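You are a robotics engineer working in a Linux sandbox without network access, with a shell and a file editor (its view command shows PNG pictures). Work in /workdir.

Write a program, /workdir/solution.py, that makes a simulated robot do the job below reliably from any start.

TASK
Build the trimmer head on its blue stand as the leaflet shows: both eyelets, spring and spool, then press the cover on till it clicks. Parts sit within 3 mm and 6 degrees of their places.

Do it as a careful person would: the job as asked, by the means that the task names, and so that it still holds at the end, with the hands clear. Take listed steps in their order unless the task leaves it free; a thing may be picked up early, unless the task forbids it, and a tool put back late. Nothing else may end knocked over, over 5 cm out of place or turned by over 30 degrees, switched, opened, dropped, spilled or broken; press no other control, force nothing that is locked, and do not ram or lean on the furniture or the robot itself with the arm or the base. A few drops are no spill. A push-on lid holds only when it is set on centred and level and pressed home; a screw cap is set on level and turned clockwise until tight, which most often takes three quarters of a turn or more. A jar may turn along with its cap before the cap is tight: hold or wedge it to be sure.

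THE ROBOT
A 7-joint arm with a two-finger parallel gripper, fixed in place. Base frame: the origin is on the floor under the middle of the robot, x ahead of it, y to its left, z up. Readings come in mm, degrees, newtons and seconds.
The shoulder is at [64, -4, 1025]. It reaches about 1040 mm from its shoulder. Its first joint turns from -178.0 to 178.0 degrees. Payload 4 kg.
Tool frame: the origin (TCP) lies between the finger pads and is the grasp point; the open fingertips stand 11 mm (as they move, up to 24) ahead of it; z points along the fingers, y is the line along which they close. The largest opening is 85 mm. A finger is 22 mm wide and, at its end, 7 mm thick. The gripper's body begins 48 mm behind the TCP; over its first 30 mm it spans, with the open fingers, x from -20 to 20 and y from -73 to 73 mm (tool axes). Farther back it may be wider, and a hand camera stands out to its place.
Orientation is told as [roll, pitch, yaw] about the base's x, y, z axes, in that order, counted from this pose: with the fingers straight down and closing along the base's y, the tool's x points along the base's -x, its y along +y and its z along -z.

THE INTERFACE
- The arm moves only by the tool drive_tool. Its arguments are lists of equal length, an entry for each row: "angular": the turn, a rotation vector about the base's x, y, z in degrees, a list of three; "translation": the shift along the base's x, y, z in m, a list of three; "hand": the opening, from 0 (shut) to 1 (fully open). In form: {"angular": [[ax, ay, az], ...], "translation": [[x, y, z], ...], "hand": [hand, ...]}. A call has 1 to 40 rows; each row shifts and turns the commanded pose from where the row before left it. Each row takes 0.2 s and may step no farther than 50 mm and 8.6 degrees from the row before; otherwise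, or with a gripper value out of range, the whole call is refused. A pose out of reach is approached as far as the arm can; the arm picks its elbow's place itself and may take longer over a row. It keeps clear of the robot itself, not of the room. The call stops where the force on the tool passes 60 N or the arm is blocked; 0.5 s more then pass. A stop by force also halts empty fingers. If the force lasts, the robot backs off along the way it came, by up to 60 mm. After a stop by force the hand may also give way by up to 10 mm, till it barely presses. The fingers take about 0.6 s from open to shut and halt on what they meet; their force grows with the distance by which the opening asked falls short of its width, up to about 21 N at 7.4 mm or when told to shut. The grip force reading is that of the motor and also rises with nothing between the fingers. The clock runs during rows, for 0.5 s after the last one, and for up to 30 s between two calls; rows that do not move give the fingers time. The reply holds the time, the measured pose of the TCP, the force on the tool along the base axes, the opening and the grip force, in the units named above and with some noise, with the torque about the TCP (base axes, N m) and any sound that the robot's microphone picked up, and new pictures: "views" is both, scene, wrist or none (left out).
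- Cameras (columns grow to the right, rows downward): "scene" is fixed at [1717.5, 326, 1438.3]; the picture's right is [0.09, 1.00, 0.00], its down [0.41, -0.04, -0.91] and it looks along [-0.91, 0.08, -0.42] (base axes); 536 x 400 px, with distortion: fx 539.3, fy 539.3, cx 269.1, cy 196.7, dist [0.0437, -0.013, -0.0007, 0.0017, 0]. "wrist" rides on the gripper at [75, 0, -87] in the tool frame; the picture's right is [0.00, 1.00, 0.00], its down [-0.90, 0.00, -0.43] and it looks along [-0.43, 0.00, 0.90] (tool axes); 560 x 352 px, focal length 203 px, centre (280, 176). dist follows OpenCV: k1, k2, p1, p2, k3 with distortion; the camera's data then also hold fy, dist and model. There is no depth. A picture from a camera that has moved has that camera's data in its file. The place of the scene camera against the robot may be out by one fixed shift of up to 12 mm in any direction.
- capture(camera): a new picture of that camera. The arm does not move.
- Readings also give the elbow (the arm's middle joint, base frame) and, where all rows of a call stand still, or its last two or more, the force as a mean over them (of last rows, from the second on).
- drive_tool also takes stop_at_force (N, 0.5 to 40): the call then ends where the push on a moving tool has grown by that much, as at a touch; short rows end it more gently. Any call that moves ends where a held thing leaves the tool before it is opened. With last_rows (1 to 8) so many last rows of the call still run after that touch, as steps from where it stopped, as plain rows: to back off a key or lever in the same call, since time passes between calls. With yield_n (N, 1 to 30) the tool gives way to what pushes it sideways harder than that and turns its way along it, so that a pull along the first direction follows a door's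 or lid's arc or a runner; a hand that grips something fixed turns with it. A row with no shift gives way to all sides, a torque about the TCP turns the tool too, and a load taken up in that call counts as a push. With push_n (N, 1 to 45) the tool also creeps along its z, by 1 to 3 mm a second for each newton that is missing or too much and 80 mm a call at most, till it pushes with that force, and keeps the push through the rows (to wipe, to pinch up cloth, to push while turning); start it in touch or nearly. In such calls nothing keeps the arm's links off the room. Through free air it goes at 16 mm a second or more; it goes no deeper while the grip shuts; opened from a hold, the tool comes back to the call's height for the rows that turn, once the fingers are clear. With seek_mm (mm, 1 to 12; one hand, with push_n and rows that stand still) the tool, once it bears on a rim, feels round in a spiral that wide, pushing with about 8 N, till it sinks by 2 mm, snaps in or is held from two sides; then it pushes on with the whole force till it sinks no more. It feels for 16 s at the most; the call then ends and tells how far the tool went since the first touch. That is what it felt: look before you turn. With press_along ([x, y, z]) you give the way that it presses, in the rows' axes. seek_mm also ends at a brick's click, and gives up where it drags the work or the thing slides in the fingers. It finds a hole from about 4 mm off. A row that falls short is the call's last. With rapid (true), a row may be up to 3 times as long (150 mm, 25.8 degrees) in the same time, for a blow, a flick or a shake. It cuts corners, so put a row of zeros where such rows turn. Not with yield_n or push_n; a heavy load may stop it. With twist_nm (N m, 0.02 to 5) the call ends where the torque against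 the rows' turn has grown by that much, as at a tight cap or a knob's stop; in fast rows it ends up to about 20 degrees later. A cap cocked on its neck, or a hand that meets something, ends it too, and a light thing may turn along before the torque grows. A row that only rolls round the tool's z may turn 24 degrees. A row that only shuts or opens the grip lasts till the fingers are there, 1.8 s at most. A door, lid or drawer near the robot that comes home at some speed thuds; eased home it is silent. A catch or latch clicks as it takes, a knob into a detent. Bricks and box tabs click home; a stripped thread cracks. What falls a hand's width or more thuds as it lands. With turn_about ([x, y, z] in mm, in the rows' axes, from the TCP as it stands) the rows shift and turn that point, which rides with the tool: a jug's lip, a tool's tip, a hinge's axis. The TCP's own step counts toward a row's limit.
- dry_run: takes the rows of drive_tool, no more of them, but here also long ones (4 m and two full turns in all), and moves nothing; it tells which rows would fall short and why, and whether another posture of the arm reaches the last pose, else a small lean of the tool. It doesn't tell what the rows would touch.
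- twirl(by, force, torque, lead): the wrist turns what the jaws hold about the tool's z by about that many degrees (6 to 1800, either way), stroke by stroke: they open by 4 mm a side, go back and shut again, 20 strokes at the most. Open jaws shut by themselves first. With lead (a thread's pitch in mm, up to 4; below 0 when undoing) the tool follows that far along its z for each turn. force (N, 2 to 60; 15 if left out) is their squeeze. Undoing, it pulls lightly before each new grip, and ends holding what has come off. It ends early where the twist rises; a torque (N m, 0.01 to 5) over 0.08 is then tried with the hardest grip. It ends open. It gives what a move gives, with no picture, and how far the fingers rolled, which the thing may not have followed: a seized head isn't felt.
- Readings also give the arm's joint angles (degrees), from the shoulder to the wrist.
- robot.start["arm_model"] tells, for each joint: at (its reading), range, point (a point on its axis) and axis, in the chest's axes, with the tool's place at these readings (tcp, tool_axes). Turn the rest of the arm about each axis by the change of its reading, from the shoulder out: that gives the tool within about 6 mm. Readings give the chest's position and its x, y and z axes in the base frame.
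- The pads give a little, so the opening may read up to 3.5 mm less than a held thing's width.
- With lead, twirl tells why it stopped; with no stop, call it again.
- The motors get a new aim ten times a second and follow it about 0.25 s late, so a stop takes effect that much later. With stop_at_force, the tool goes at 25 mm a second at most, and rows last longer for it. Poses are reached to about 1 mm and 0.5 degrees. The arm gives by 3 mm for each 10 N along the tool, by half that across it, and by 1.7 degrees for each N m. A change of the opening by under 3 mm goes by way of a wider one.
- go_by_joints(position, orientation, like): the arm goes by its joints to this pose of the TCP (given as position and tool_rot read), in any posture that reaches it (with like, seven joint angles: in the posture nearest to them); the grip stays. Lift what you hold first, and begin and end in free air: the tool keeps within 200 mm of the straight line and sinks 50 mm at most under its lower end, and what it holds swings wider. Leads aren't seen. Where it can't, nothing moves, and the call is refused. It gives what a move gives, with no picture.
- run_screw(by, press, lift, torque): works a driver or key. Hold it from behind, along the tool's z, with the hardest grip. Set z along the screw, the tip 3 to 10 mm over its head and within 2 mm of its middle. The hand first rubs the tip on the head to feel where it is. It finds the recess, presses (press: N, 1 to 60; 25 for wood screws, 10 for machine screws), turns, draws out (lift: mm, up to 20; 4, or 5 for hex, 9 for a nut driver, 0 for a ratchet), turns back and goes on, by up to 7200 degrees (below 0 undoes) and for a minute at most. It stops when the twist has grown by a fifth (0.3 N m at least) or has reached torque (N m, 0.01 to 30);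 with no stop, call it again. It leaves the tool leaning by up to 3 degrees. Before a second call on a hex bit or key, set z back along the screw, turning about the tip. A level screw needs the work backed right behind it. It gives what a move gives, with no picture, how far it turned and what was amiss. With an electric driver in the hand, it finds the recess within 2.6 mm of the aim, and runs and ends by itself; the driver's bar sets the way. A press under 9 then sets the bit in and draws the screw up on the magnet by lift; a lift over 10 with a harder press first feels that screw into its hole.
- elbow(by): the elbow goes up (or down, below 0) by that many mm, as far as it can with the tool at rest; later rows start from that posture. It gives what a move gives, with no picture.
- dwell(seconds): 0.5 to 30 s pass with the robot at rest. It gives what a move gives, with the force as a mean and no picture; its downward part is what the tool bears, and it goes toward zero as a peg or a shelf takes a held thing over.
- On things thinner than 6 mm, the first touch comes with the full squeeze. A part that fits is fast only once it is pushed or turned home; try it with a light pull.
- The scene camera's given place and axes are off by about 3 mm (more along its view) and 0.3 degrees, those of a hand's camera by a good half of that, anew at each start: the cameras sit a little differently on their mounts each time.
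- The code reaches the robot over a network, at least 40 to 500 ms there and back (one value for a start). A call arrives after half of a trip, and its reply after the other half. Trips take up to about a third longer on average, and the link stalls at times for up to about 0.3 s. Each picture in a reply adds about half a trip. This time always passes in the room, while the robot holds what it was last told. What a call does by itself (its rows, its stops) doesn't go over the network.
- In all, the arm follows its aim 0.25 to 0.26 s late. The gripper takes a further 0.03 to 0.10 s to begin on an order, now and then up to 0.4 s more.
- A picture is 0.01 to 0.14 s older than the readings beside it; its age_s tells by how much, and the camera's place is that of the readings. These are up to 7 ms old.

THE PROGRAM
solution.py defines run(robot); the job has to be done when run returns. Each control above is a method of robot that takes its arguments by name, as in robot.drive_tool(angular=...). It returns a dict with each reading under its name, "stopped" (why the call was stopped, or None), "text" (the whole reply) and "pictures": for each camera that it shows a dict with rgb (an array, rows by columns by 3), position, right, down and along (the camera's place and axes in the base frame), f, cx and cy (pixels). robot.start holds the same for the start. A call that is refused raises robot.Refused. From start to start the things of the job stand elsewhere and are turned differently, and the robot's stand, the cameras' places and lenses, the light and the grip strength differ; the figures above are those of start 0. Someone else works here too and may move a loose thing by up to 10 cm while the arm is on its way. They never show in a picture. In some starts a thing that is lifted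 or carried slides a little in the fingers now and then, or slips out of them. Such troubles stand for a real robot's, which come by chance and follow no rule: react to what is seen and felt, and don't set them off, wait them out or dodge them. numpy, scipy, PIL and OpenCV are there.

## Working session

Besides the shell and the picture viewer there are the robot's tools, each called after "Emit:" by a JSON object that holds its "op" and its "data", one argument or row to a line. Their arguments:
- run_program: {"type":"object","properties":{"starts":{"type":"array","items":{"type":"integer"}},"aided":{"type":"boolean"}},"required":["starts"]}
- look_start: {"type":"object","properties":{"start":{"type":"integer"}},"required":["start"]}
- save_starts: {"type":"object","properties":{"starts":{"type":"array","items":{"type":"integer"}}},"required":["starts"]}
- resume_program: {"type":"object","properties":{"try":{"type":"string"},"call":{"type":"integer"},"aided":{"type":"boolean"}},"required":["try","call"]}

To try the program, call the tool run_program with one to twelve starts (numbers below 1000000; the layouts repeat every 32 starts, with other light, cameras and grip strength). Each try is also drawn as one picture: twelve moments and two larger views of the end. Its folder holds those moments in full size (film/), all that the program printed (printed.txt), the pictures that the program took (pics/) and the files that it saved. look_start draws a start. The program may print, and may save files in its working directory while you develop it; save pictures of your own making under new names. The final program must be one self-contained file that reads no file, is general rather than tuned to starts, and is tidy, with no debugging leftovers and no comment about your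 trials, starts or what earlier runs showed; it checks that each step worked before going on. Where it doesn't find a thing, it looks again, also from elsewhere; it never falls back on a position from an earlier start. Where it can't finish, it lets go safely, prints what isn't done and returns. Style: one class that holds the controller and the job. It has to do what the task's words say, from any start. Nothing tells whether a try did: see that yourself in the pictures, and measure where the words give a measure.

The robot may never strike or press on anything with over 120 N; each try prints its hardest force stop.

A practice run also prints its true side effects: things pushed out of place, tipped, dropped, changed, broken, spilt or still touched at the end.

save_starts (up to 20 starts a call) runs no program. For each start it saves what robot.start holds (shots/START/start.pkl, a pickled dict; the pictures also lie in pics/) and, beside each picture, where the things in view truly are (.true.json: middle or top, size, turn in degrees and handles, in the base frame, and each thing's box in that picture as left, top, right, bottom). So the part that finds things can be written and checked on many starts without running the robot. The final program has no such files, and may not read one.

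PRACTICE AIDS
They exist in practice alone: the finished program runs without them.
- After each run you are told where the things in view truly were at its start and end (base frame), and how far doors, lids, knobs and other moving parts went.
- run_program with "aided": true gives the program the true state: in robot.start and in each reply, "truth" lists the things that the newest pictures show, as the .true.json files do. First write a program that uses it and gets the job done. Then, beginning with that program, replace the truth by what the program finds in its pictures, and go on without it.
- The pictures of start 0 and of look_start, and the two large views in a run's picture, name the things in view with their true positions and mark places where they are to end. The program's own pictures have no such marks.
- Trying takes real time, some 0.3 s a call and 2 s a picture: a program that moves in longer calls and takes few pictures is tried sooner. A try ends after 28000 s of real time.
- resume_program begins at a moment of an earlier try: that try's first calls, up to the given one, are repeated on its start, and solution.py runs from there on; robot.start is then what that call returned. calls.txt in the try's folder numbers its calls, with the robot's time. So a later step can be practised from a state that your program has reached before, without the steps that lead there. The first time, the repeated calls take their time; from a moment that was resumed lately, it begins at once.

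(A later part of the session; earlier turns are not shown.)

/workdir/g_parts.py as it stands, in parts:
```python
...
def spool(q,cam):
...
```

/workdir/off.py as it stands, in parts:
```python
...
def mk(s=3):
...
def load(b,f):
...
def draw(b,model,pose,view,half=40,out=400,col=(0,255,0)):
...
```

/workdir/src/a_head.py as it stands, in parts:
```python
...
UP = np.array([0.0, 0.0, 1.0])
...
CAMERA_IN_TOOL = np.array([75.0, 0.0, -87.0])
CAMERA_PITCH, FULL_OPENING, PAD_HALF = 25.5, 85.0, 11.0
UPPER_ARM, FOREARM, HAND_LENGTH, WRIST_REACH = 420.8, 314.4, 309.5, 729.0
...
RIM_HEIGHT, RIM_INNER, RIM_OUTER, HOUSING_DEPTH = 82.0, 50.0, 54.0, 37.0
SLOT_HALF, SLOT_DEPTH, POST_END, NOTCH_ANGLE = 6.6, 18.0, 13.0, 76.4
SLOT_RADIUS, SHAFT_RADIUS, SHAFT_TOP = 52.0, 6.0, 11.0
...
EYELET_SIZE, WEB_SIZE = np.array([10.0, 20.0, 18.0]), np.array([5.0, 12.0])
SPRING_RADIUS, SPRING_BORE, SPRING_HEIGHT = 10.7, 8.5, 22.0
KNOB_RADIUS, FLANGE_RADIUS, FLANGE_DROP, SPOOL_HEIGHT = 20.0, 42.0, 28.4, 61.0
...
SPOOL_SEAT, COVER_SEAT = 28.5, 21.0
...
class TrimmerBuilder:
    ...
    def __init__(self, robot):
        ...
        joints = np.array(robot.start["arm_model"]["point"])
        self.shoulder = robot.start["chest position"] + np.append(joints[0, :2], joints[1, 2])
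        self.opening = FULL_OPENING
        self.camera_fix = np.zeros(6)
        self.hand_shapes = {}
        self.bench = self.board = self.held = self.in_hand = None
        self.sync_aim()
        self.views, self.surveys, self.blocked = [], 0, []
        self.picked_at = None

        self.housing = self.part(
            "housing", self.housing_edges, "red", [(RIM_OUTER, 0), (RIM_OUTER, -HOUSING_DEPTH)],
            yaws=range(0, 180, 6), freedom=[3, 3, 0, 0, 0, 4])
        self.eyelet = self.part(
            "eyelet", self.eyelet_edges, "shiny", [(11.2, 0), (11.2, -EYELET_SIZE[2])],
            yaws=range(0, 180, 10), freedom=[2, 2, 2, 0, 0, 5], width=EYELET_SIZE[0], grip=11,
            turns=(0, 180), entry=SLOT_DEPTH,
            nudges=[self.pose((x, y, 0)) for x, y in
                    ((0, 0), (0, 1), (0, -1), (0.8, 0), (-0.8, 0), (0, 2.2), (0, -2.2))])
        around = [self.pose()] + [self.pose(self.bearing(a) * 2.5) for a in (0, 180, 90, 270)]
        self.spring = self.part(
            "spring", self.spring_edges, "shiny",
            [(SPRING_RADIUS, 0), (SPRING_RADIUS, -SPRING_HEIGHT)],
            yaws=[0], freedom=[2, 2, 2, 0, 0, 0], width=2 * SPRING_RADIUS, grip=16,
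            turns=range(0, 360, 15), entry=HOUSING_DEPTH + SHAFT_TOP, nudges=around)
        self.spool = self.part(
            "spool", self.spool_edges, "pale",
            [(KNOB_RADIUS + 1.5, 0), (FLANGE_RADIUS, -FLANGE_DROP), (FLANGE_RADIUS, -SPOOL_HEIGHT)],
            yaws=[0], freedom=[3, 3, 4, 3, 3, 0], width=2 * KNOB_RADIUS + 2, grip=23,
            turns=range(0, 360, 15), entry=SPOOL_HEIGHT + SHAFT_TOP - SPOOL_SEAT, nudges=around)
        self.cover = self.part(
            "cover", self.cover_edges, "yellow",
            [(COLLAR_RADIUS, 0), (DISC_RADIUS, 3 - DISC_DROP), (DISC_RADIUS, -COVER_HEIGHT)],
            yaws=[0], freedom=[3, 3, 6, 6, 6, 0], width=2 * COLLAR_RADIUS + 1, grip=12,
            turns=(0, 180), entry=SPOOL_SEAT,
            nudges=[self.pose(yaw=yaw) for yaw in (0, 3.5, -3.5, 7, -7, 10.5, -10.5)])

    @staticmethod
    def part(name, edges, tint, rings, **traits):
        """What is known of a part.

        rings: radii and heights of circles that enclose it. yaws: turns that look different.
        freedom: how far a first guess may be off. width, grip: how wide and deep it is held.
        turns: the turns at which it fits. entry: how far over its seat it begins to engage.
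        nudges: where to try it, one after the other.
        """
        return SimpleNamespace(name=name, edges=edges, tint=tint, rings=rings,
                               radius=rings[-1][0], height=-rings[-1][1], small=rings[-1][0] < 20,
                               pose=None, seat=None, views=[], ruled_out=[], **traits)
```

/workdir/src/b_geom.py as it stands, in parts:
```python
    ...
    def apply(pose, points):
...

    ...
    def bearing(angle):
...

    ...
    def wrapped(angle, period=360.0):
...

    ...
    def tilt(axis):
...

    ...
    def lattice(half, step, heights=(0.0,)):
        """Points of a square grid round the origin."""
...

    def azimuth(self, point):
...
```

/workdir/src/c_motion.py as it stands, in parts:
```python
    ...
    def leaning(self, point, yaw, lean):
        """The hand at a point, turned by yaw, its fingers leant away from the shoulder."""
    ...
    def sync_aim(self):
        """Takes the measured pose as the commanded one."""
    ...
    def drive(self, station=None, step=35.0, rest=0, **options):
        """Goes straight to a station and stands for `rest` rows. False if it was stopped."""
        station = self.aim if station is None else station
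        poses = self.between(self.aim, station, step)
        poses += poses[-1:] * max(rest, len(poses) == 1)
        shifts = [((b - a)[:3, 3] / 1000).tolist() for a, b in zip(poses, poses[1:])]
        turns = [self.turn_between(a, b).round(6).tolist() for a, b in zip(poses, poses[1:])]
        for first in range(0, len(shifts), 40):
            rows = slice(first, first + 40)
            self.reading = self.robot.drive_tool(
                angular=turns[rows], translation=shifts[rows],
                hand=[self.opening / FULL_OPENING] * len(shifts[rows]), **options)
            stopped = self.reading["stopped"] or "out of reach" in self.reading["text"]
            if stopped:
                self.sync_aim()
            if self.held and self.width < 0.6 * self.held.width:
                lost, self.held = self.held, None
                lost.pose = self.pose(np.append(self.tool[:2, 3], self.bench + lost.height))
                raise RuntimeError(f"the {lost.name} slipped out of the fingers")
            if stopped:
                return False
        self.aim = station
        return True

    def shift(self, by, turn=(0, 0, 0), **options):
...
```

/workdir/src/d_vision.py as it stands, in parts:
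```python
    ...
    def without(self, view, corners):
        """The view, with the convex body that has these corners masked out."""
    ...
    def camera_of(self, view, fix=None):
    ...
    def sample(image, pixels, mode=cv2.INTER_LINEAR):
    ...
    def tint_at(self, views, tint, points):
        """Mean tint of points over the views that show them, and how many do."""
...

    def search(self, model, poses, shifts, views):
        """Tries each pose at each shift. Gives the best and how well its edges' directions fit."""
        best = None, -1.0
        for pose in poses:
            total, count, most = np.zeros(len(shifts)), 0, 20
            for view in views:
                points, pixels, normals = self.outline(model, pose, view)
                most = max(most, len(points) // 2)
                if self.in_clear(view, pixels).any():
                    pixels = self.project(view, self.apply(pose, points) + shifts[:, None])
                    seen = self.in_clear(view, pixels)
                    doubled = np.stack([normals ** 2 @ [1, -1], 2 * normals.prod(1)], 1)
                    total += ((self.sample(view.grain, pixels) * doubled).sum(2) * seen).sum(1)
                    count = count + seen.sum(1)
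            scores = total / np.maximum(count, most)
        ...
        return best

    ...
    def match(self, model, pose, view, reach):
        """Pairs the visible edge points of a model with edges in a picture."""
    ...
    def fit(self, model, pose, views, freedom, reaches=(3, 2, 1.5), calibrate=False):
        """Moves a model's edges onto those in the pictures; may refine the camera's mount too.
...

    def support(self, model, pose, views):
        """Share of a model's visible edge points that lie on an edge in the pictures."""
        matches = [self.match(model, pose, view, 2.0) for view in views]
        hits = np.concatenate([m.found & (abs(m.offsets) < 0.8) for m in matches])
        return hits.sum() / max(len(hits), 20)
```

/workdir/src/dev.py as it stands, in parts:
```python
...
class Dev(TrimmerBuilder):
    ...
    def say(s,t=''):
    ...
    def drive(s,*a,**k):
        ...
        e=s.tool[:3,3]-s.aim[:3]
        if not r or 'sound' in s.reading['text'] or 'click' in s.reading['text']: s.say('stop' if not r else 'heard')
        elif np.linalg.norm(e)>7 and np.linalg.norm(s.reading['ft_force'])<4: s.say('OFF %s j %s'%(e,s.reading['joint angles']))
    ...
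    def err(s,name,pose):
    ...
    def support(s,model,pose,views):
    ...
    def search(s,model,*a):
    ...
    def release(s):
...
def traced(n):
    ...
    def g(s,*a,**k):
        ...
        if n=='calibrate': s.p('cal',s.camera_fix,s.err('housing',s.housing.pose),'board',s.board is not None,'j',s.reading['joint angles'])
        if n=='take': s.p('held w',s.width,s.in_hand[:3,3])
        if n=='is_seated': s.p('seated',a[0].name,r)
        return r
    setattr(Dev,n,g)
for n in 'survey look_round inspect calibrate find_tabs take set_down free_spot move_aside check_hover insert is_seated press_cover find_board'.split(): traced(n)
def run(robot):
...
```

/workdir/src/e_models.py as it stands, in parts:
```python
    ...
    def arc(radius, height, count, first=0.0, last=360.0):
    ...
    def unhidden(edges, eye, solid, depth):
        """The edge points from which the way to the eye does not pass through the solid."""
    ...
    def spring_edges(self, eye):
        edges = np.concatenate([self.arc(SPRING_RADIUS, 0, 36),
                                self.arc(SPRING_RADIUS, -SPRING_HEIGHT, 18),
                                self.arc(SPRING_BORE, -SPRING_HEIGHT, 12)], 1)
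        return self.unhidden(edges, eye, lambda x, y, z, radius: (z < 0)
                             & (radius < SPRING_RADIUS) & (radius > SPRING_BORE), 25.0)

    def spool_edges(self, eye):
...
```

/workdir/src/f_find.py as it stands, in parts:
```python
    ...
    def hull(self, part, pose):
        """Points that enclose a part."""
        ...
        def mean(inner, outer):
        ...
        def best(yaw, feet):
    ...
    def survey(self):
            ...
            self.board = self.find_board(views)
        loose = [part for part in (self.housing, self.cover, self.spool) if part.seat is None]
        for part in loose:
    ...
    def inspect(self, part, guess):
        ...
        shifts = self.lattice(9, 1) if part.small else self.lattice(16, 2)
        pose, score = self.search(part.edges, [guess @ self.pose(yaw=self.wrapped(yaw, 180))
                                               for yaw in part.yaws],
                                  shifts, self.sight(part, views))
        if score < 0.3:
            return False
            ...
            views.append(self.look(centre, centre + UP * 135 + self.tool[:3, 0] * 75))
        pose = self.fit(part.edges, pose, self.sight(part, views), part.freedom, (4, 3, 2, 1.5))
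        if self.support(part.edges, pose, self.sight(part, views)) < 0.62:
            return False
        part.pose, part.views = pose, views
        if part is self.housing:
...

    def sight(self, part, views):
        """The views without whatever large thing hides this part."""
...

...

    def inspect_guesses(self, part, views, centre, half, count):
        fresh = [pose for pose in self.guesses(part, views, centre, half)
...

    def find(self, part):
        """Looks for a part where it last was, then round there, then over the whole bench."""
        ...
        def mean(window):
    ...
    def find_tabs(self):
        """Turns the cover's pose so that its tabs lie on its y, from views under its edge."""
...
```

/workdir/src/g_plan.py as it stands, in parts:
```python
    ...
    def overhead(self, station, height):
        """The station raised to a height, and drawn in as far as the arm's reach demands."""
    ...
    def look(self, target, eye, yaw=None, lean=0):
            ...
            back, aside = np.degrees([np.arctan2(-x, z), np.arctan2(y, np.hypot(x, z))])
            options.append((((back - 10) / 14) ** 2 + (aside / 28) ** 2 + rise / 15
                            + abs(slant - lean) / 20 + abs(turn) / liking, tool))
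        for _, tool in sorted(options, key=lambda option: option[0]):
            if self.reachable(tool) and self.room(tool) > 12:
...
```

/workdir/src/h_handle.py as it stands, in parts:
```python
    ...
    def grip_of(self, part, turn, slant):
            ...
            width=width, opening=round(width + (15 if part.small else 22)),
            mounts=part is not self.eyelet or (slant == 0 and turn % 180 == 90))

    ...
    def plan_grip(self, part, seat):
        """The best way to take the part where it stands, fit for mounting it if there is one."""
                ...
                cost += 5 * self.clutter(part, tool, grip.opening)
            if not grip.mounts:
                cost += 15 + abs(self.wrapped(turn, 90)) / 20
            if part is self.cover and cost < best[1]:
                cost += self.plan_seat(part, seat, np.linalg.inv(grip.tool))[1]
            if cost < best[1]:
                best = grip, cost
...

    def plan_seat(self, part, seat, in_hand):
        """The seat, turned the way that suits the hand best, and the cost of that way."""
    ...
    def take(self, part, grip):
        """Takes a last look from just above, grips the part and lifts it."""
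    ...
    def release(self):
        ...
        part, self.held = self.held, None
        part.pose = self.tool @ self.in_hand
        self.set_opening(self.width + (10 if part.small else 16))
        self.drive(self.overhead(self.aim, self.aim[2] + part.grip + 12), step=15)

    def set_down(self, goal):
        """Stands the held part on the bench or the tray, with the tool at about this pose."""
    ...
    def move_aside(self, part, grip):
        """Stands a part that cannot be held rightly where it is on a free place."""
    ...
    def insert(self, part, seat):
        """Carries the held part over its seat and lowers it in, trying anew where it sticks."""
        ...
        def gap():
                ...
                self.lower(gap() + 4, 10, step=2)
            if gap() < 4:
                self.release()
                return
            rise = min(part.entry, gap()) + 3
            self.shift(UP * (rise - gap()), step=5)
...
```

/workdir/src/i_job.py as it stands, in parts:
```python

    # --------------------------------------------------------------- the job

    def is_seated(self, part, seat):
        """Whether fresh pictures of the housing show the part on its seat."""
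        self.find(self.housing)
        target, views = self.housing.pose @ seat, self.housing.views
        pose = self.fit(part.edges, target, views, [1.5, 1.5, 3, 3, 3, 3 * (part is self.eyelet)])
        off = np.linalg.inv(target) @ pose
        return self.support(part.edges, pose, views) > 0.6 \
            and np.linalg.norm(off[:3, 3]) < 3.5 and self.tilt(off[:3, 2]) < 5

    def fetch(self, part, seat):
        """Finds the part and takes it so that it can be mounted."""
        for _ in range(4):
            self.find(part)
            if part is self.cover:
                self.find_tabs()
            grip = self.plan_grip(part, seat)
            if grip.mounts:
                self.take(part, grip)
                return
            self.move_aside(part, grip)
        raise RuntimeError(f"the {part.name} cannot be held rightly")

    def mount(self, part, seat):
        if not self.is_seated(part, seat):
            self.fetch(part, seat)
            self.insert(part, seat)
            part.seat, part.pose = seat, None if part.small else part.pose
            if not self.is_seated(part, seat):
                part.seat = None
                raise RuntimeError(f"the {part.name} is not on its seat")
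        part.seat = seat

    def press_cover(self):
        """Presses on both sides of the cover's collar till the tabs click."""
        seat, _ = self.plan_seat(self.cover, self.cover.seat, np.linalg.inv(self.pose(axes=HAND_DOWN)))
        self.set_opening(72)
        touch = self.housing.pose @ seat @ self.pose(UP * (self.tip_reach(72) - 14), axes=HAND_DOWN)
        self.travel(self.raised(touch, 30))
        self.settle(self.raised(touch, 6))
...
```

View /workdir/v/a.png

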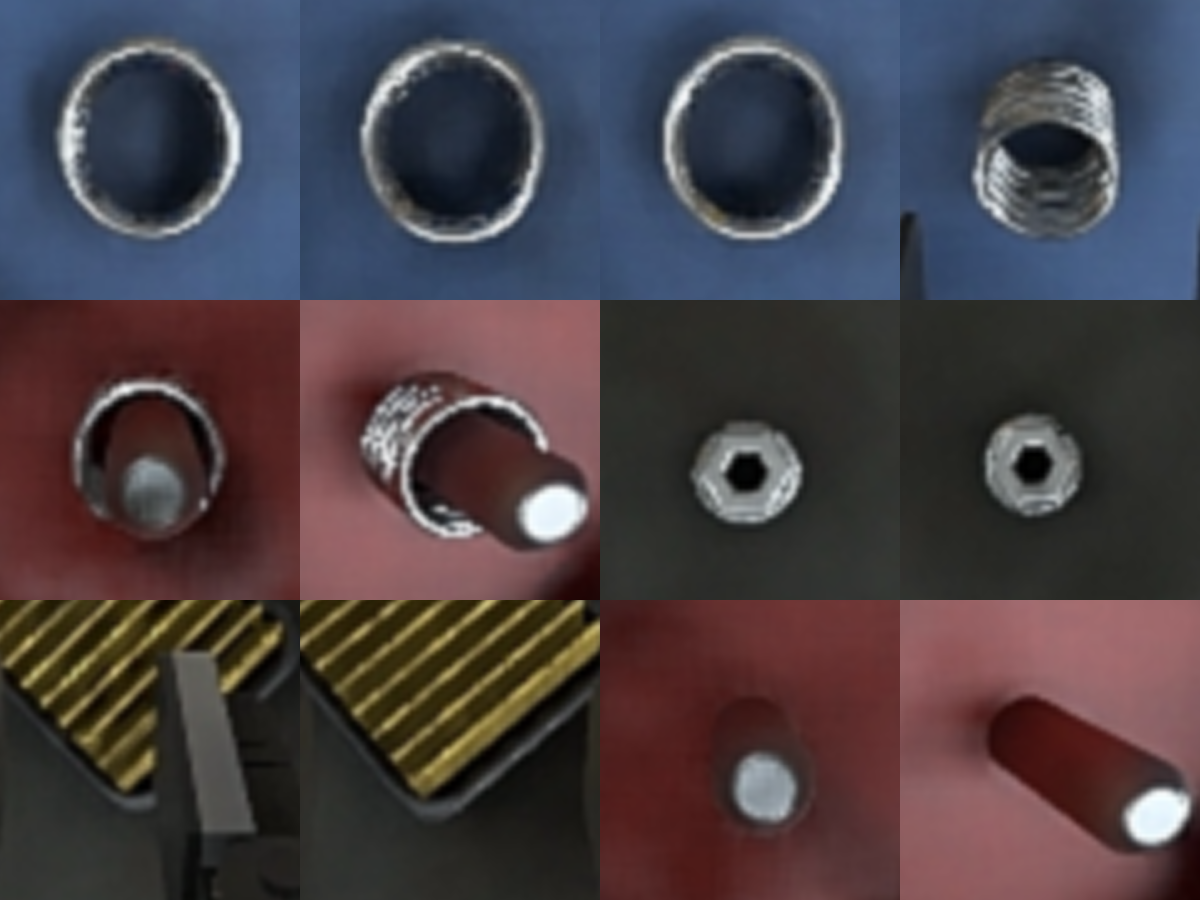

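```bash
cd /workdir && ls runs && cat > t3.py <<'E'
from off import *
b=mk(2); L=load(b,'runs/012_start2/log.pkl')
b.camera_fix=L[40]['fix']
# radial profile of spring at several heights
pose=b.pose((628.1,201.3,826))
for k in (43,75,104):
    v=L[k]['v']; print(k,b.camera_of(v)[:3,3]-pose[:3,3])
    print(np.array([b.tint_at([v],'pale',b.apply(pose,b.arc(r,-1,72)[0]))[0].mean() for r in np.arange(6,13,0.35)]))
print(np.arange(6,13,0.35))
def sup(model,pose,views,c=0.7):
    hits=[]
    for v in views:
        m=b.match(model,pose,v,2.0)
        g=b.sample(v.grain,m.pixels); d=np.stack([m.normals**2@[1,-1],2*m.normals.prod(1)],1)
        hits.append(m.found&(abs(m.offsets)<0.8)&((g*d).sum(1)>c*np.linalg.norm(g,axis=1)))
    hits=np.concatenate(hits); return hits.sum()/max(len(hits),20)
def spring2(eye,R=10.7,r=9.0,z=-1.8):
    edges=np.concatenate([b.arc(R,z,36),b.arc(r,z,24),b.arc(R,-21,18)],1)
    return b.unhidden(edges,eye,lambda x,y,zz,radius:(zz<z-0.1)&(radius<R+0.3)&(radius>r-0.3),25.0)
ims=[]
for ks,p in (([43],(628,201.3,826)),([75],(628,201.3,826)),([104],(628,201.3,826)),([105],(628,201.3,826)),([104,105],(628,201.3,826)),([107,108],(452,398,867)),([44],(863.7,231.5,824)),([45],(839,270,824)),([49],(950.6,185,824)),([41,42],(452,398,867))):
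    V=[L[k]['v'] for k in ks]
    o=[]
    for m in (b.spring_edges,spring2):
        q,sc=b.search(m,[b.pose(p)],b.lattice(4,0.5),V)
        q=b.fit(m,q,V,[2,2,2,0,0,0],(2,1.5))
        o+=[q[:3,3],'sc %.2f old %.2f dir %.2f'%(sc,b.support(m,q,V),sup(m,q,V))]
    print(ks,*o)
    ims.append(draw(b,spring2,q,V[-1],30,300))
cv2.imwrite('v/a.png',np.vstack([np.hstack(ims[k:k+5]) for k in (0,5)]))
E
python t3.py
```

```text
002_start1
003_start2
004_start8
005_start2
006_start0
007_start0
008_start2
009_start2
010_start1
010_start10
010_start11
010_start12
010_start13
010_start15
010_start3
010_start4
010_start5
010_start6
010_start7
010_start8
011_start1
011_start2
012_start1
012_start2
43 [ -1.4   -1.92 136.  ]
[0.12 0.12 0.12 0.12 0.14 0.16 0.2  0.24 0.28 0.35 0.44 0.52 0.56 0.53 0.44 0.34 0.28 0.25 0.24 0.24]
75 [  1.13  -1.44 133.  ]
[0.09 0.09 0.09 0.1  0.12 0.14 0.17 0.2  0.25 0.32 0.41 0.52 0.55 0.5  0.39 0.29 0.23 0.2  0.2  0.2 ]
104 [ -1.08   2.41 134.4 ]
[0.11 0.11 0.11 0.11 0.12 0.15 0.19 0.22 0.27 0.33 0.44 0.55 0.6  0.54 0.42 0.32 0.26 0.24 0.23 0.22]
[ 6.    6.35  6.7   7.05  7.4   7.75  8.1   8.45  8.8   9.15  9.5   9.85 10.2  10.55 10.9  11.25 11.6  11.95 12.3  12.65]
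[43] [628.47 200.99 825.08] sc 0.83 old 0.75 dir 0.75 [628.48 200.98 826.49] sc 0.90 old 0.62 dir 0.60
[75] [628.45 201.05 825.4 ] sc 0.82 old 0.77 dir 0.75 [628.53 201.07 826.77] sc 0.89 old 0.65 dir 0.63
[104] [628.36 201.1  825.12] sc 0.84 old 0.60 dir 0.60 [628.44 201.01 826.21] sc 0.93 old 0.57 dir 0.57
[105] [628.03 202.07 825.15] sc 0.73 old 0.62 dir 0.62 [627.57 202.54 825.38] sc 0.68 old 0.53 dir 0.50
[104, 105] [628.39 201.16 825.49] sc 0.78 old 0.61 dir 0.59 [628.1  201.84 824.82] sc 0.77 old 0.59 dir 0.54
[107, 108] [450.77 397.62 865.27] sc 0.64 old 0.63 dir 0.49 [451.48 398.01 867.14] sc 0.66 old 0.51 dir 0.41
[44] [863.   233.72 823.34] sc 0.31 old 0.25 dir 0.23 [862.57 230.33 823.84] sc 0.32 old 0.28 dir 0.22
[45] [838.84 270.95 823.32] sc 0.33 old 0.23 dir 0.21 [838.67 270.96 823.18] sc 0.35 old 0.28 dir 0.22
[49] [949.97 185.83 823.87] sc 0.54 old 0.59 dir 0.32 [950.11 185.46 823.95] sc 0.58 old 0.76 dir 0.45
[41, 42] [452.12 393.47 866.92] sc 0.12 old 0.38 dir 0.20 [453.62 395.78 867.49] sc 0.15 old 0.29 dir 0.14
```

View /workdir/v/a.png

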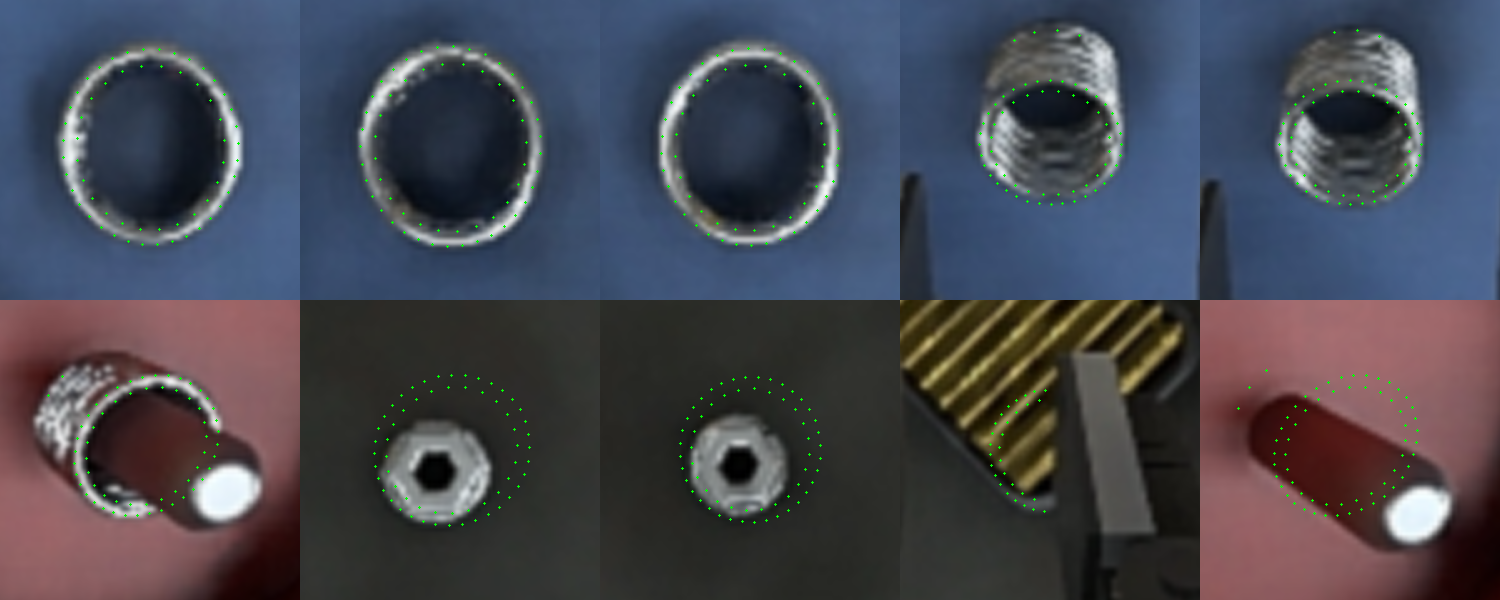

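```bash
cd /workdir && cat > t3.py <<'E'
from off import *
b=mk(2); L=load(b,'runs/012_start2/log.pkl')
b.camera_fix=L[40]['fix']
def sup(model,pose,views,reach=1.0,c=0.7,tol=0.8):
    hits=[]
    for v in views:
        m=b.match(model,pose,v,reach)
        g=b.sample(v.grain,m.pixels); d=np.stack([m.normals**2@[1,-1],2*m.normals.prod(1)],1)
        hits.append(m.found&(abs(m.offsets)<tol)&((g*d).sum(1)>c*np.linalg.norm(g,axis=1)))
    hits=np.concatenate(hits); return hits.sum()/max(len(hits),20)
def spring2(eye,R=10.7,r=9.0,z=-1.2):
    edges=np.concatenate([b.arc(R,z,48),b.arc(R,-21,18)],1)
    return b.unhidden(edges,eye,lambda x,y,zz,radius:(zz<z-0.1)&(radius<R+0.5),25.0)
def rep(ks,m,p,fr,yaws=[0]):
    V=[L[k]['v'] for k in ks]
    q,sc=b.search(m,[p@b.pose(yaw=y) for y in yaws],b.lattice(3,0.5),V)
    q=b.fit(m,q,V,fr,(2,1.5))
    print(ks,m.__name__,q[:3,3],'sc %.2f old %.2f dir2 %.2f dir1 %.2f dir1c.5 %.2f'%(sc,b.support(m,q,V),sup(m,q,V,2.0),sup(m,q,V),sup(m,q,V,1,0.5)))
for ks,p in (([43],(628,201.3,826)),([75],(628,201.3,826)),([104],(628,201.3,826)),([105],(628,201.3,826)),([104,105],(628,201.3,826)),([107,108],(452,398,867)),([44],(863.7,231.5,824)),([45],(839,270,824)),([49],(950.6,185,824)),([41,42],(452,398,867))):
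    rep(ks,spring2,b.pose(p),[2,2,2,0,0,0])
H=L[40]['poses']['housing']
for ks in ([5,6],[13,14],[29,30],[107,108],[115,116]): rep(ks,b.housing_edges,H,[3,3,0,0,0,3])
rep([13,14],b.housing_edges,H@b.pose((15,5,0),20),[3,3,0,0,0,3])
for ks in ([13,14],[29,30],[39,40],[115,116]):
    for x in (52,-52): rep(ks,b.eyelet_edges,H@b.pose((x,0,0)),[1.5,1.5,3,3,3,3])
rep([23],b.eyelet_edges,b.pose((519.4,480.6,818),74),[2,2,2,0,0,5])
for k,p in ((44,(863.7,231.5,820)),(45,(839,270,820)),(49,(950.6,185,820)),(43,(628,201.3,820))): rep([k],b.eyelet_edges,b.pose(p),[2,2,2,0,0,5],range(0,180,10))
for ks in ([109,110],[115,116]): rep(ks,b.spool_edges,H@b.pose(UP*28.5),[1.5,1.5,3,3,3,0])
for ks in ([117,118],[127]): rep(ks,b.cover_edges,H@b.pose(UP*21),[1.5,1.5,3,3,3,0])
E
python t3.py
```

```text
[43] spring2 [628.5  201.   825.53] sc 0.93 old 0.85 dir2 0.85 dir1 1.00 dir1c.5 1.00
[75] spring2 [628.46 201.04 825.84] sc 0.92 old 0.90 dir2 0.90 dir1 1.00 dir1c.5 1.00
[104] spring2 [628.43 201.08 825.52] sc 0.94 old 0.81 dir2 0.81 dir1 1.00 dir1c.5 1.00
[105] spring2 [627.47 202.64 824.91] sc 0.77 old 0.65 dir2 0.62 dir1 0.88 dir1c.5 0.88
[104, 105] spring2 [628.01 201.81 824.74] sc 0.84 old 0.54 dir2 0.52 dir1 0.67 dir1c.5 0.69
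[107, 108] spring2 [450.75 397.56 866.45] sc 0.67 old 0.67 dir2 0.60 dir1 0.71 dir1c.5 0.72
[44] spring2 [863.45 230.73 823.79] sc 0.29 old 0.29 dir2 0.27 dir1 0.29 dir1c.5 0.29
[45] spring2 [839.24 269.79 823.3 ] sc 0.30 old 0.38 dir2 0.29 dir1 0.40 dir1c.5 0.48
[49] spring2 [952.17 187.75 824.03] sc 0.60 old 0.65 dir2 0.46 dir1 0.58 dir1c.5 0.65
[41, 42] spring2 [454.35 394.78 867.72] sc 0.16 old 0.34 dir2 0.22 dir1 0.28 dir1c.5 0.31
[5, 6] housing_edges [452.48 398.08 882.11] sc 0.87 old 0.92 dir2 0.89 dir1 0.91 dir1c.5 0.92
[13, 14] housing_edges [452.57 397.99 882.11] sc 0.86 old 0.94 dir2 0.90 dir1 0.91 dir1c.5 0.92
[29, 30] housing_edges [452.41 398.07 882.11] sc 0.87 old 0.92 dir2 0.88 dir1 0.91 dir1c.5 0.92
[107, 108] housing_edges [452.47 398.11 882.11] sc 0.88 old 0.90 dir2 0.89 dir1 0.91 dir1c.5 0.92
[115, 116] housing_edges [452.44 398.15 882.11] sc 0.87 old 0.86 dir2 0.85 dir1 0.87 dir1c.5 0.89
[13, 14] housing_edges [463.46 414.96 882.11] sc 0.15 old 0.26 dir2 0.17 dir1 0.21 dir1c.5 0.30
[13, 14] eyelet_edges [492.18 432.3  881.27] sc 0.24 old 0.42 dir2 0.28 dir1 0.33 dir1c.5 0.34
[13, 14] eyelet_edges [416.71 367.24 882.77] sc 0.10 old 0.37 dir2 0.23 dir1 0.27 dir1c.5 0.29
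[29, 30] eyelet_edges [491.54 432.01 880.7 ] sc 0.78 old 0.93 dir2 0.88 dir1 0.89 dir1c.5 0.91
[29, 30] eyelet_edges [414.02 364.17 882.22] sc 0.21 old 0.40 dir2 0.25 dir1 0.28 dir1c.5 0.30
[39, 40] eyelet_edges [491.56 432.   880.85] sc 0.80 old 0.93 dir2 0.89 dir1 0.90 dir1c.5 0.91
[39, 40] eyelet_edges [412.41 363.75 881.37] sc 0.79 old 0.96 dir2 0.91 dir1 0.91 dir1c.5 0.94
[115, 116] eyelet_edges [491.34 432.12 881.07] sc 0.78 old 0.86 dir2 0.82 dir1 0.84 dir1c.5 0.85
[115, 116] eyelet_edges [412.33 364.01 881.45] sc 0.68 old 0.87 dir2 0.81 dir1 0.81 dir1c.5 0.82
[23] eyelet_edges [519.31 480.58 816.78] sc 0.88 old 1.00 dir2 1.00 dir1 1.00 dir1c.5 1.00
[44] eyelet_edges [863.22 231.37 819.92] sc 0.20 old 0.40 dir2 0.22 dir1 0.24 dir1c.5 0.30
[45] eyelet_edges [836.11 269.17 819.89] sc 0.24 old 0.40 dir2 0.15 dir1 0.25 dir1c.5 0.37
[49] eyelet_edges [953.21 186.42 819.99] sc 0.52 old 0.55 dir2 0.34 dir1 0.42 dir1c.5 0.50
[43] eyelet_edges [631.26 202.68 819.73] sc 0.23 old 0.48 dir2 0.21 dir1 0.29 dir1c.5 0.32
[109, 110] spool_edges [453.59 401.18 910.93] sc 0.16 old 0.33 dir2 0.24 dir1 0.26 dir1c.5 0.30
[115, 116] spool_edges [452.83 397.55 910.17] sc 0.89 old 0.95 dir2 0.94 dir1 0.97 dir1c.5 0.97
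[117, 118] cover_edges [454.43 396.49 903.01] sc 0.36 old 0.37 dir2 0.30 dir1 0.34 dir1c.5 0.38
[127] cover_edges [452.63 398.26 903.04] sc 0.83 old 0.82 dir2 0.80 dir1 0.89 dir1c.5 0.89
```

```bash
cd /workdir && cp -r src old/src2 && python - <<'E'
import re
def sub(f,a,b,n=1):
    s=open(f).read(); assert s.count(a)>=1,(f,a); open(f,'w').write(s.replace(a,b) if n==0 else s.replace(a,b,n))
sub('src/d_vision.py','''                    doubled = np.stack([normals ** 2 @ [1, -1], 2 * normals.prod(1)], 1)
                    total += ((self.sample(view.grain, pixels) * doubled).sum(2) * seen).sum(1)
''','''                    total += ((self.sample(view.grain, pixels) * self.doubled(normals)).sum(2)
                              * seen).sum(1)
''')
sub('src/d_vision.py','''    def search(self, model''','''    @staticmethod
    def doubled(normals):
        return np.stack([normals ** 2 @ [1, -1], 2 * normals.prod(1)], 1)

    def search(self, model''')
s=open('src/d_vision.py').read(); i=s.index('    def support(')
open('src/d_vision.py','w').write(s[:i]+'''    def support(self, model, pose, views):
        """Share of a model's visible edge points that lie on a like edge in the pictures."""
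        hits = []
        for view in views:
            match = self.match(model, pose, view, 1.0)
            grain = self.sample(view.grain, match.pixels)
            along = (grain * self.doubled(match.normals)).sum(1) > 0.7 * np.hypot(*grain.T)
            hits.extend(match.found & along & (abs(match.offsets) < 0.8))
        return sum(hits) / max(len(hits), 20)

''')
sub('src/e_models.py','''        edges = np.concatenate([self.arc(SPRING_RADIUS, 0, 36),
                                self.arc(SPRING_RADIUS, -SPRING_HEIGHT, 18),
                                self.arc(SPRING_BORE, -SPRING_HEIGHT, 12)], 1)
        return self.unhidden(edges, eye, lambda x, y, z, radius: (z < 0)
                             & (radius < SPRING_RADIUS) & (radius > SPRING_BORE), 25.0)
''','''        edges = np.concatenate([self.arc(SPRING_RADIUS, -WIRE, 48),
                                self.arc(SPRING_RADIUS, 1 - SPRING_HEIGHT, 18)], 1)
        return self.unhidden(edges, eye, lambda x, y, z, radius:
                             (radius < SPRING_RADIUS + 0.5) & (z < -WIRE - 0.1), 25.0)
''')
sub('src/e_models.py','40.0)\n\n\n','40.0)\n\n')
sub('src/a_head.py','SPRING_RADIUS, SPRING_BORE, SPRING_HEIGHT = 10.7, 8.5, 22.0','SPRING_RADIUS, SPRING_HEIGHT, WIRE = 10.7, 22.0, 1.5')
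sub('src/a_head.py','CAMERA_PITCH, FULL_OPENING, PAD_HALF = 25.5, 85.0, 11.0','FULL_OPENING, PAD_HALF = 85.0, 11.0')
sub('src/a_head.py','''        self.picked_at = None
''','''        self.picked_at, self.clicked, self.latched = None, False, False
''')
sub('src/c_motion.py','''            if stopped:
                self.sync_aim()
''','''            self.clicked |= any(sound in self.reading["text"] for sound in ("snap", "click"))
            if stopped:
                self.sync_aim()
''')
# look: target must be in the clear
sub('src/g_plan.py','''            options.append((((back - 10) / 14) ** 2 + (aside / 28) ** 2 + rise / 15
                            + abs(slant - lean) / 20 + abs(turn) / liking, tool))
''','''            if -12 < back < 30 and abs(aside) < 42:
                options.append((((back - 10) / 14) ** 2 + (aside / 28) ** 2 + rise / 15
                                + abs(slant - lean) / 20 + abs(turn) / liking, tool))
''')
E
sed -n 105,125p src/g_plan.py; grep -n "self.look(" src/*.py
```

```text
    def look(self, target, eye, yaw=None, lean=0):
        """Takes a picture of `target` from `eye`, or as near to there as the hand can go."""
        liking = 200 if yaw is None else 15
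        yaw = self.aim[3] if yaw is None else yaw
        options = []
        for rise, turn, slant in product((0, 20, 45, 80, 130), range(-160, 200, 20), (0, 12, 24, 36)):
            tool = self.leaning(eye + UP * rise, yaw + turn, slant)
            x, y, z = (target - tool[:3, 3]) @ tool[:3, :3]
            tool[:3, 3] -= tool[:3, :3] @ CAMERA_IN_TOOL
            back, aside = np.degrees([np.arctan2(-x, z), np.arctan2(y, np.hypot(x, z))])
            if -12 < back < 30 and abs(aside) < 42:
                options.append((((back - 10) / 14) ** 2 + (aside / 28) ** 2 + rise / 15
                                + abs(slant - lean) / 20 + abs(turn) / liking, tool))
        for _, tool in sorted(options, key=lambda option: option[0]):
            if self.reachable(tool) and self.room(tool) > 12:
                self.travel(tool)
                return self.snap()
        raise RuntimeError("the camera cannot get there")
src/f_find.py:139:                    views.append(self.look(spot, spot + UP * height, self.azimuth(spot) - 180, 12))
src/f_find.py:149:        views = [self.look(centre, centre + UP * 135 + out * (0 if part.small else 25))]
src/f_find.py:157:            views.append(self.look(centre, centre + UP * 135 + self.tool[:3, 0] * 75))
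src/f_find.py:223:            views.append(self.look(centre, centre + UP * 140 - self.bearing(yaw) * back, yaw, lean))
src/f_find.py:256:            views.append(self.look(centre + side * TAB_RADIUS - UP * 27,
src/h_handle.py:129:            if flat_radius([self.look(spot, spot + UP * 170)])[best] > 20:
```

```bash
cd /workdir && python - <<'E'
def sub(f,a,b,n=1):
    s=open(f).read(); assert s.count(a)>=1,(f,a); open(f,'w').write(s.replace(a,b) if n==0 else s.replace(a,b,n))
sub('src/g_plan.py','''        for rise, turn, slant in product((0, 20, 45, 80, 130), range(-160, 200, 20), (0, 12, 24, 36)):
            tool = self.leaning(eye + UP * rise, yaw + turn, slant)
''','''        inward = -self.bearing(self.azimuth(eye))
        for (rise, draw), turn, slant in product(
                ((0, 0), (20, 0), (45, 0), (80, 0), (130, 0), (0, 40), (0, 80), (40, 80), (0, 130)),
                range(-160, 200, 20), (0, 12, 24, 36)):
            tool = self.leaning(eye + UP * rise + inward * draw, yaw + turn, slant)
''')
sub('src/g_plan.py','''+ rise / 15
''','''+ (rise + draw) / 15
''')
sub('src/f_find.py','''        pose, score = self.search(part.edges, [guess @ self.pose(yaw=self.wrapped(yaw, 180))
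                                               for yaw in part.yaws],
                                  shifts, self.sight(part, views))
''','''        poses = [guess @ self.pose(yaw=self.wrapped(yaw, 180)) for yaw in part.yaws]
        pose, score = self.search(part.edges, poses, shifts, self.sight(part, views, guess))
''')
sub('src/f_find.py','''        pose = self.fit(part.edges, pose, self.sight(part, views), part.freedom, (4, 3, 2, 1.5))
        if self.support(part.edges, pose, self.sight(part, views)) < 0.62:
            return False
''','''        clear = self.sight(part, views, guess)
        pose = self.fit(part.edges, pose, clear, part.freedom, (4, 3, 2, 1.5))
        if self.support(part.edges, pose, clear) < (0.7 if part.small else 0.5):
            return False
''')
s=open('src/f_find.py').read(); i=s.index('    def sight('); j=s.index('    def inspect_guesses(')
open('src/f_find.py','w').write(s[:i]+'''    def sight(self, part, views, pose=None):
        """The views without the large things that stand higher than this part."""
        top = (part.pose if pose is None else pose)[2, 3]
        for other in (self.housing, self.spool, self.cover):
            if other is not part and other is not self.held and other.pose is not None \\
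                    and other.pose[2, 3] > top + 9:
                views = [self.without(view, self.hull(other, other.pose)) for view in views]
        return views

    def follow_housing(self, pose):
        """Keeps the housing's slots apart although both look alike, and what sits in it."""
        if pose[:3, 0] @ self.slot_side < 0:
            pose = pose @ self.pose(yaw=180)
        self.housing.pose, self.slot_side = pose, pose[:3, 0]
        if self.spool.mounted:
            self.spool.pose = pose @ self.spool.seats[0]

'''+s[j:])
sub('src/f_find.py','if part.seat is None]','if not part.mounted]')
sub('src/a_head.py','pose=None, seat=None,','pose=None, mounted=False,')
sub('src/a_head.py','self.picked_at, self.clicked, self.latched = None, False, False','self.picked_at, self.clicked, self.slot_side = None, False, self.bearing(0)')
sub('src/a_head.py','''            turns=(0, 180), entry=SLOT_DEPTH,
''','''            seats=[self.pose((side * SLOT_RADIUS, 0, 0)) for side in (1, -1)],
            turns=(0, 180), entry=SLOT_DEPTH,
''')
sub('src/a_head.py','''            turns=range(0, 360, 15), entry=HOUSING''','''            seats=[self.pose(UP * (SPRING_HEIGHT - HOUSING_DEPTH))],
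            turns=range(0, 360, 15), entry=HOUSING''')
sub('src/a_head.py','''            turns=range(0, 360, 15), entry=SPOOL_H''','''            seats=[self.pose(UP * SPOOL_SEAT)],
            turns=range(0, 360, 15), entry=SPOOL_H''')
sub('src/a_head.py','''            turns=(0, 180), entry=SPOOL_SEAT,''','''            seats=[self.pose(UP * COVER_SEAT)], turns=(0, 180), entry=SPOOL_SEAT,''')
sub('src/h_handle.py','''            if gap() < 4:
                self.release()
                return
''','''            if gap() < 4:
                return
''')
sub('src/h_handle.py','''        part.pose = self.tool @ self.in_hand
''','''        part.pose, self.housing.views = self.tool @ self.in_hand, []
''')
sub('src/c_motion.py','''                lost, self.held = self.held, None
''','''                lost, self.held, self.housing.views = self.held, None, []
''')
sub('src/h_handle.py','mounts=part is not self.eyelet or (slant == 0 and turn % 180 == 90))','mounts=part is not self.eyelet or (abs(slant) < 20 and turn % 180 == 90))')
sub('src/h_handle.py','''            if not grip.mounts:
                cost += 15 + abs(self.wrapped(turn, 90)) / 20
            if part is self.cover and cost < best[1]:
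                cost += self.plan_seat(part, seat, np.linalg.inv(grip.tool))[1]
''','''            if grip.mounts and cost < best[1] and part in (self.eyelet, self.cover):
                seating = self.plan_seat(part, seat, np.linalg.inv(grip.tool))[1]
                grip.mounts = seating < 15
                cost += seating if grip.mounts else 0
            if not grip.mounts:
                cost += 15 + abs(self.wrapped(turn, 90)) / 20 * (part is self.eyelet)
''')
sub('src/h_handle.py','part in (self.eyelet, self.cover)','len(part.turns) == 2')
open('src/i_job.py','w').write('''
    # --------------------------------------------------------------- the job

    def is_seated(self, part, seat):
        """Whether pictures of the housing, newer than the last handling, show the part there."""
        if not self.housing.views:
            self.find(self.housing)
        target, views = self.housing.pose @ seat, self.housing.views
        pose = self.fit(part.edges, target, views, [1.5, 1.5, 3, 3, 3, 3 * (part is self.eyelet)])
        off = np.linalg.inv(target) @ pose
        return self.support(part.edges, pose, views) > 0.52 \\
            and np.linalg.norm(off[:3, 3]) < 3.5 and self.tilt(off[:3, 2]) < 5

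    def fetch(self, part, seat):
        """Finds the part and takes it so that it can be mounted."""
        for _ in range(4):
            self.find(part)
            if part is self.cover:
                self.find_tabs()
            grip = self.plan_grip(part, seat)
            if grip.mounts:
                self.take(part, grip)
                return
            self.move_aside(part, grip)
        raise RuntimeError(f"the {part.name} cannot be held rightly")

    def mount(self, part):
        """Fills each seat of this kind of part, and sees that it is filled."""
        for seat in part.seats:
            if not self.is_seated(part, seat):
                self.fetch(part, seat)
                self.insert(part, seat)
                self.release()
                if not self.is_seated(part, seat):
                    raise RuntimeError(f"the {part.name} is not on its seat")
                part.pose = None if part.small else part.pose
        if not all(self.is_seated(part, seat) for seat in part.seats):
            raise RuntimeError(f"one {part.name} has left its seat")
        part.mounted = True

    def close_head(self):
        """Sets the cover on and presses it till it clicks and withstands a light pull."""
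        cover = self.cover
        self.fetch(cover, cover.seats[0])
        self.clicked = False
        self.insert(cover, cover.seats[0])
        for force in (15, 30, 45):
            for _ in range(12):
                self.shift(-UP * 1.5, rest=3)
                self.say('press')
                if self.reading["ft_force"][2] > force:
                    break
            self.sync_aim()
            fast = not self.shift(UP * 6, step=1, stop_at_force=2.5)
            self.say('pull')
            self.load(); self.say('load')
            if self.clicked:
                self.release()
                return
        raise RuntimeError("the cover does not click")

    def let_go(self):
        """Puts what is held back where it came from, and clears the hand."""
        try:
            if self.held:
                self.set_down(self.picked_at)
        except RuntimeError as setback:
            print(f"While putting the part back, {setback}.")

    def attempt(self, step, *details):
        """Does a step, over again after a setback. False if it never works."""
        for _ in range(7):
            try:
                step(*details)
                return True
            except (RuntimeError, self.robot.Refused) as setback:
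                print(f"Setback: {setback}.")
                self.let_go()
        return False

    def build(self):
        steps = [("looking over the bench", self.survey),
                 ("measuring the housing", self.calibrate),
                 ("eyelets", self.mount, self.eyelet),
                 ("spring", self.mount, self.spring),
                 ("spool", self.mount, self.spool),
                 ("cover", self.close_head)]
        while steps and self.attempt(*steps[0][1:]):
            print(f"Done: {steps.pop(0)[0]}.")
        if steps:
            print(f"Not done: {', '.join(step[0] for step in steps)}.")
        self.drive(self.overhead(self.aim, self.aim[2] + 60))
''')
sub('src/dev.py',' press_cover',' close_head')
sub('src/dev.py',"or 'sound' in s.reading['text']","or 'heard' in s.reading['text']")
sub('src/dev.py',"        if n=='take': s.p('held w',s.width,s.in_hand[:3,3])\n","        if n=='take': s.p('held w',s.width,s.in_hand[:3,3])\n        if n=='check_hover': s.p('hover w',s.width,s.in_hand[:3,3],s.err(a[0].name,s.tool@s.in_hand))\n")
E
grep -n "seat\b" src/f_find.py src/a_head.py; ./build.sh src/dev.py; python -c "import solution"
```

```text
src/a_head.py:94:        turns: the turns at which it fits. entry: how far over its seat it begins to engage.
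```

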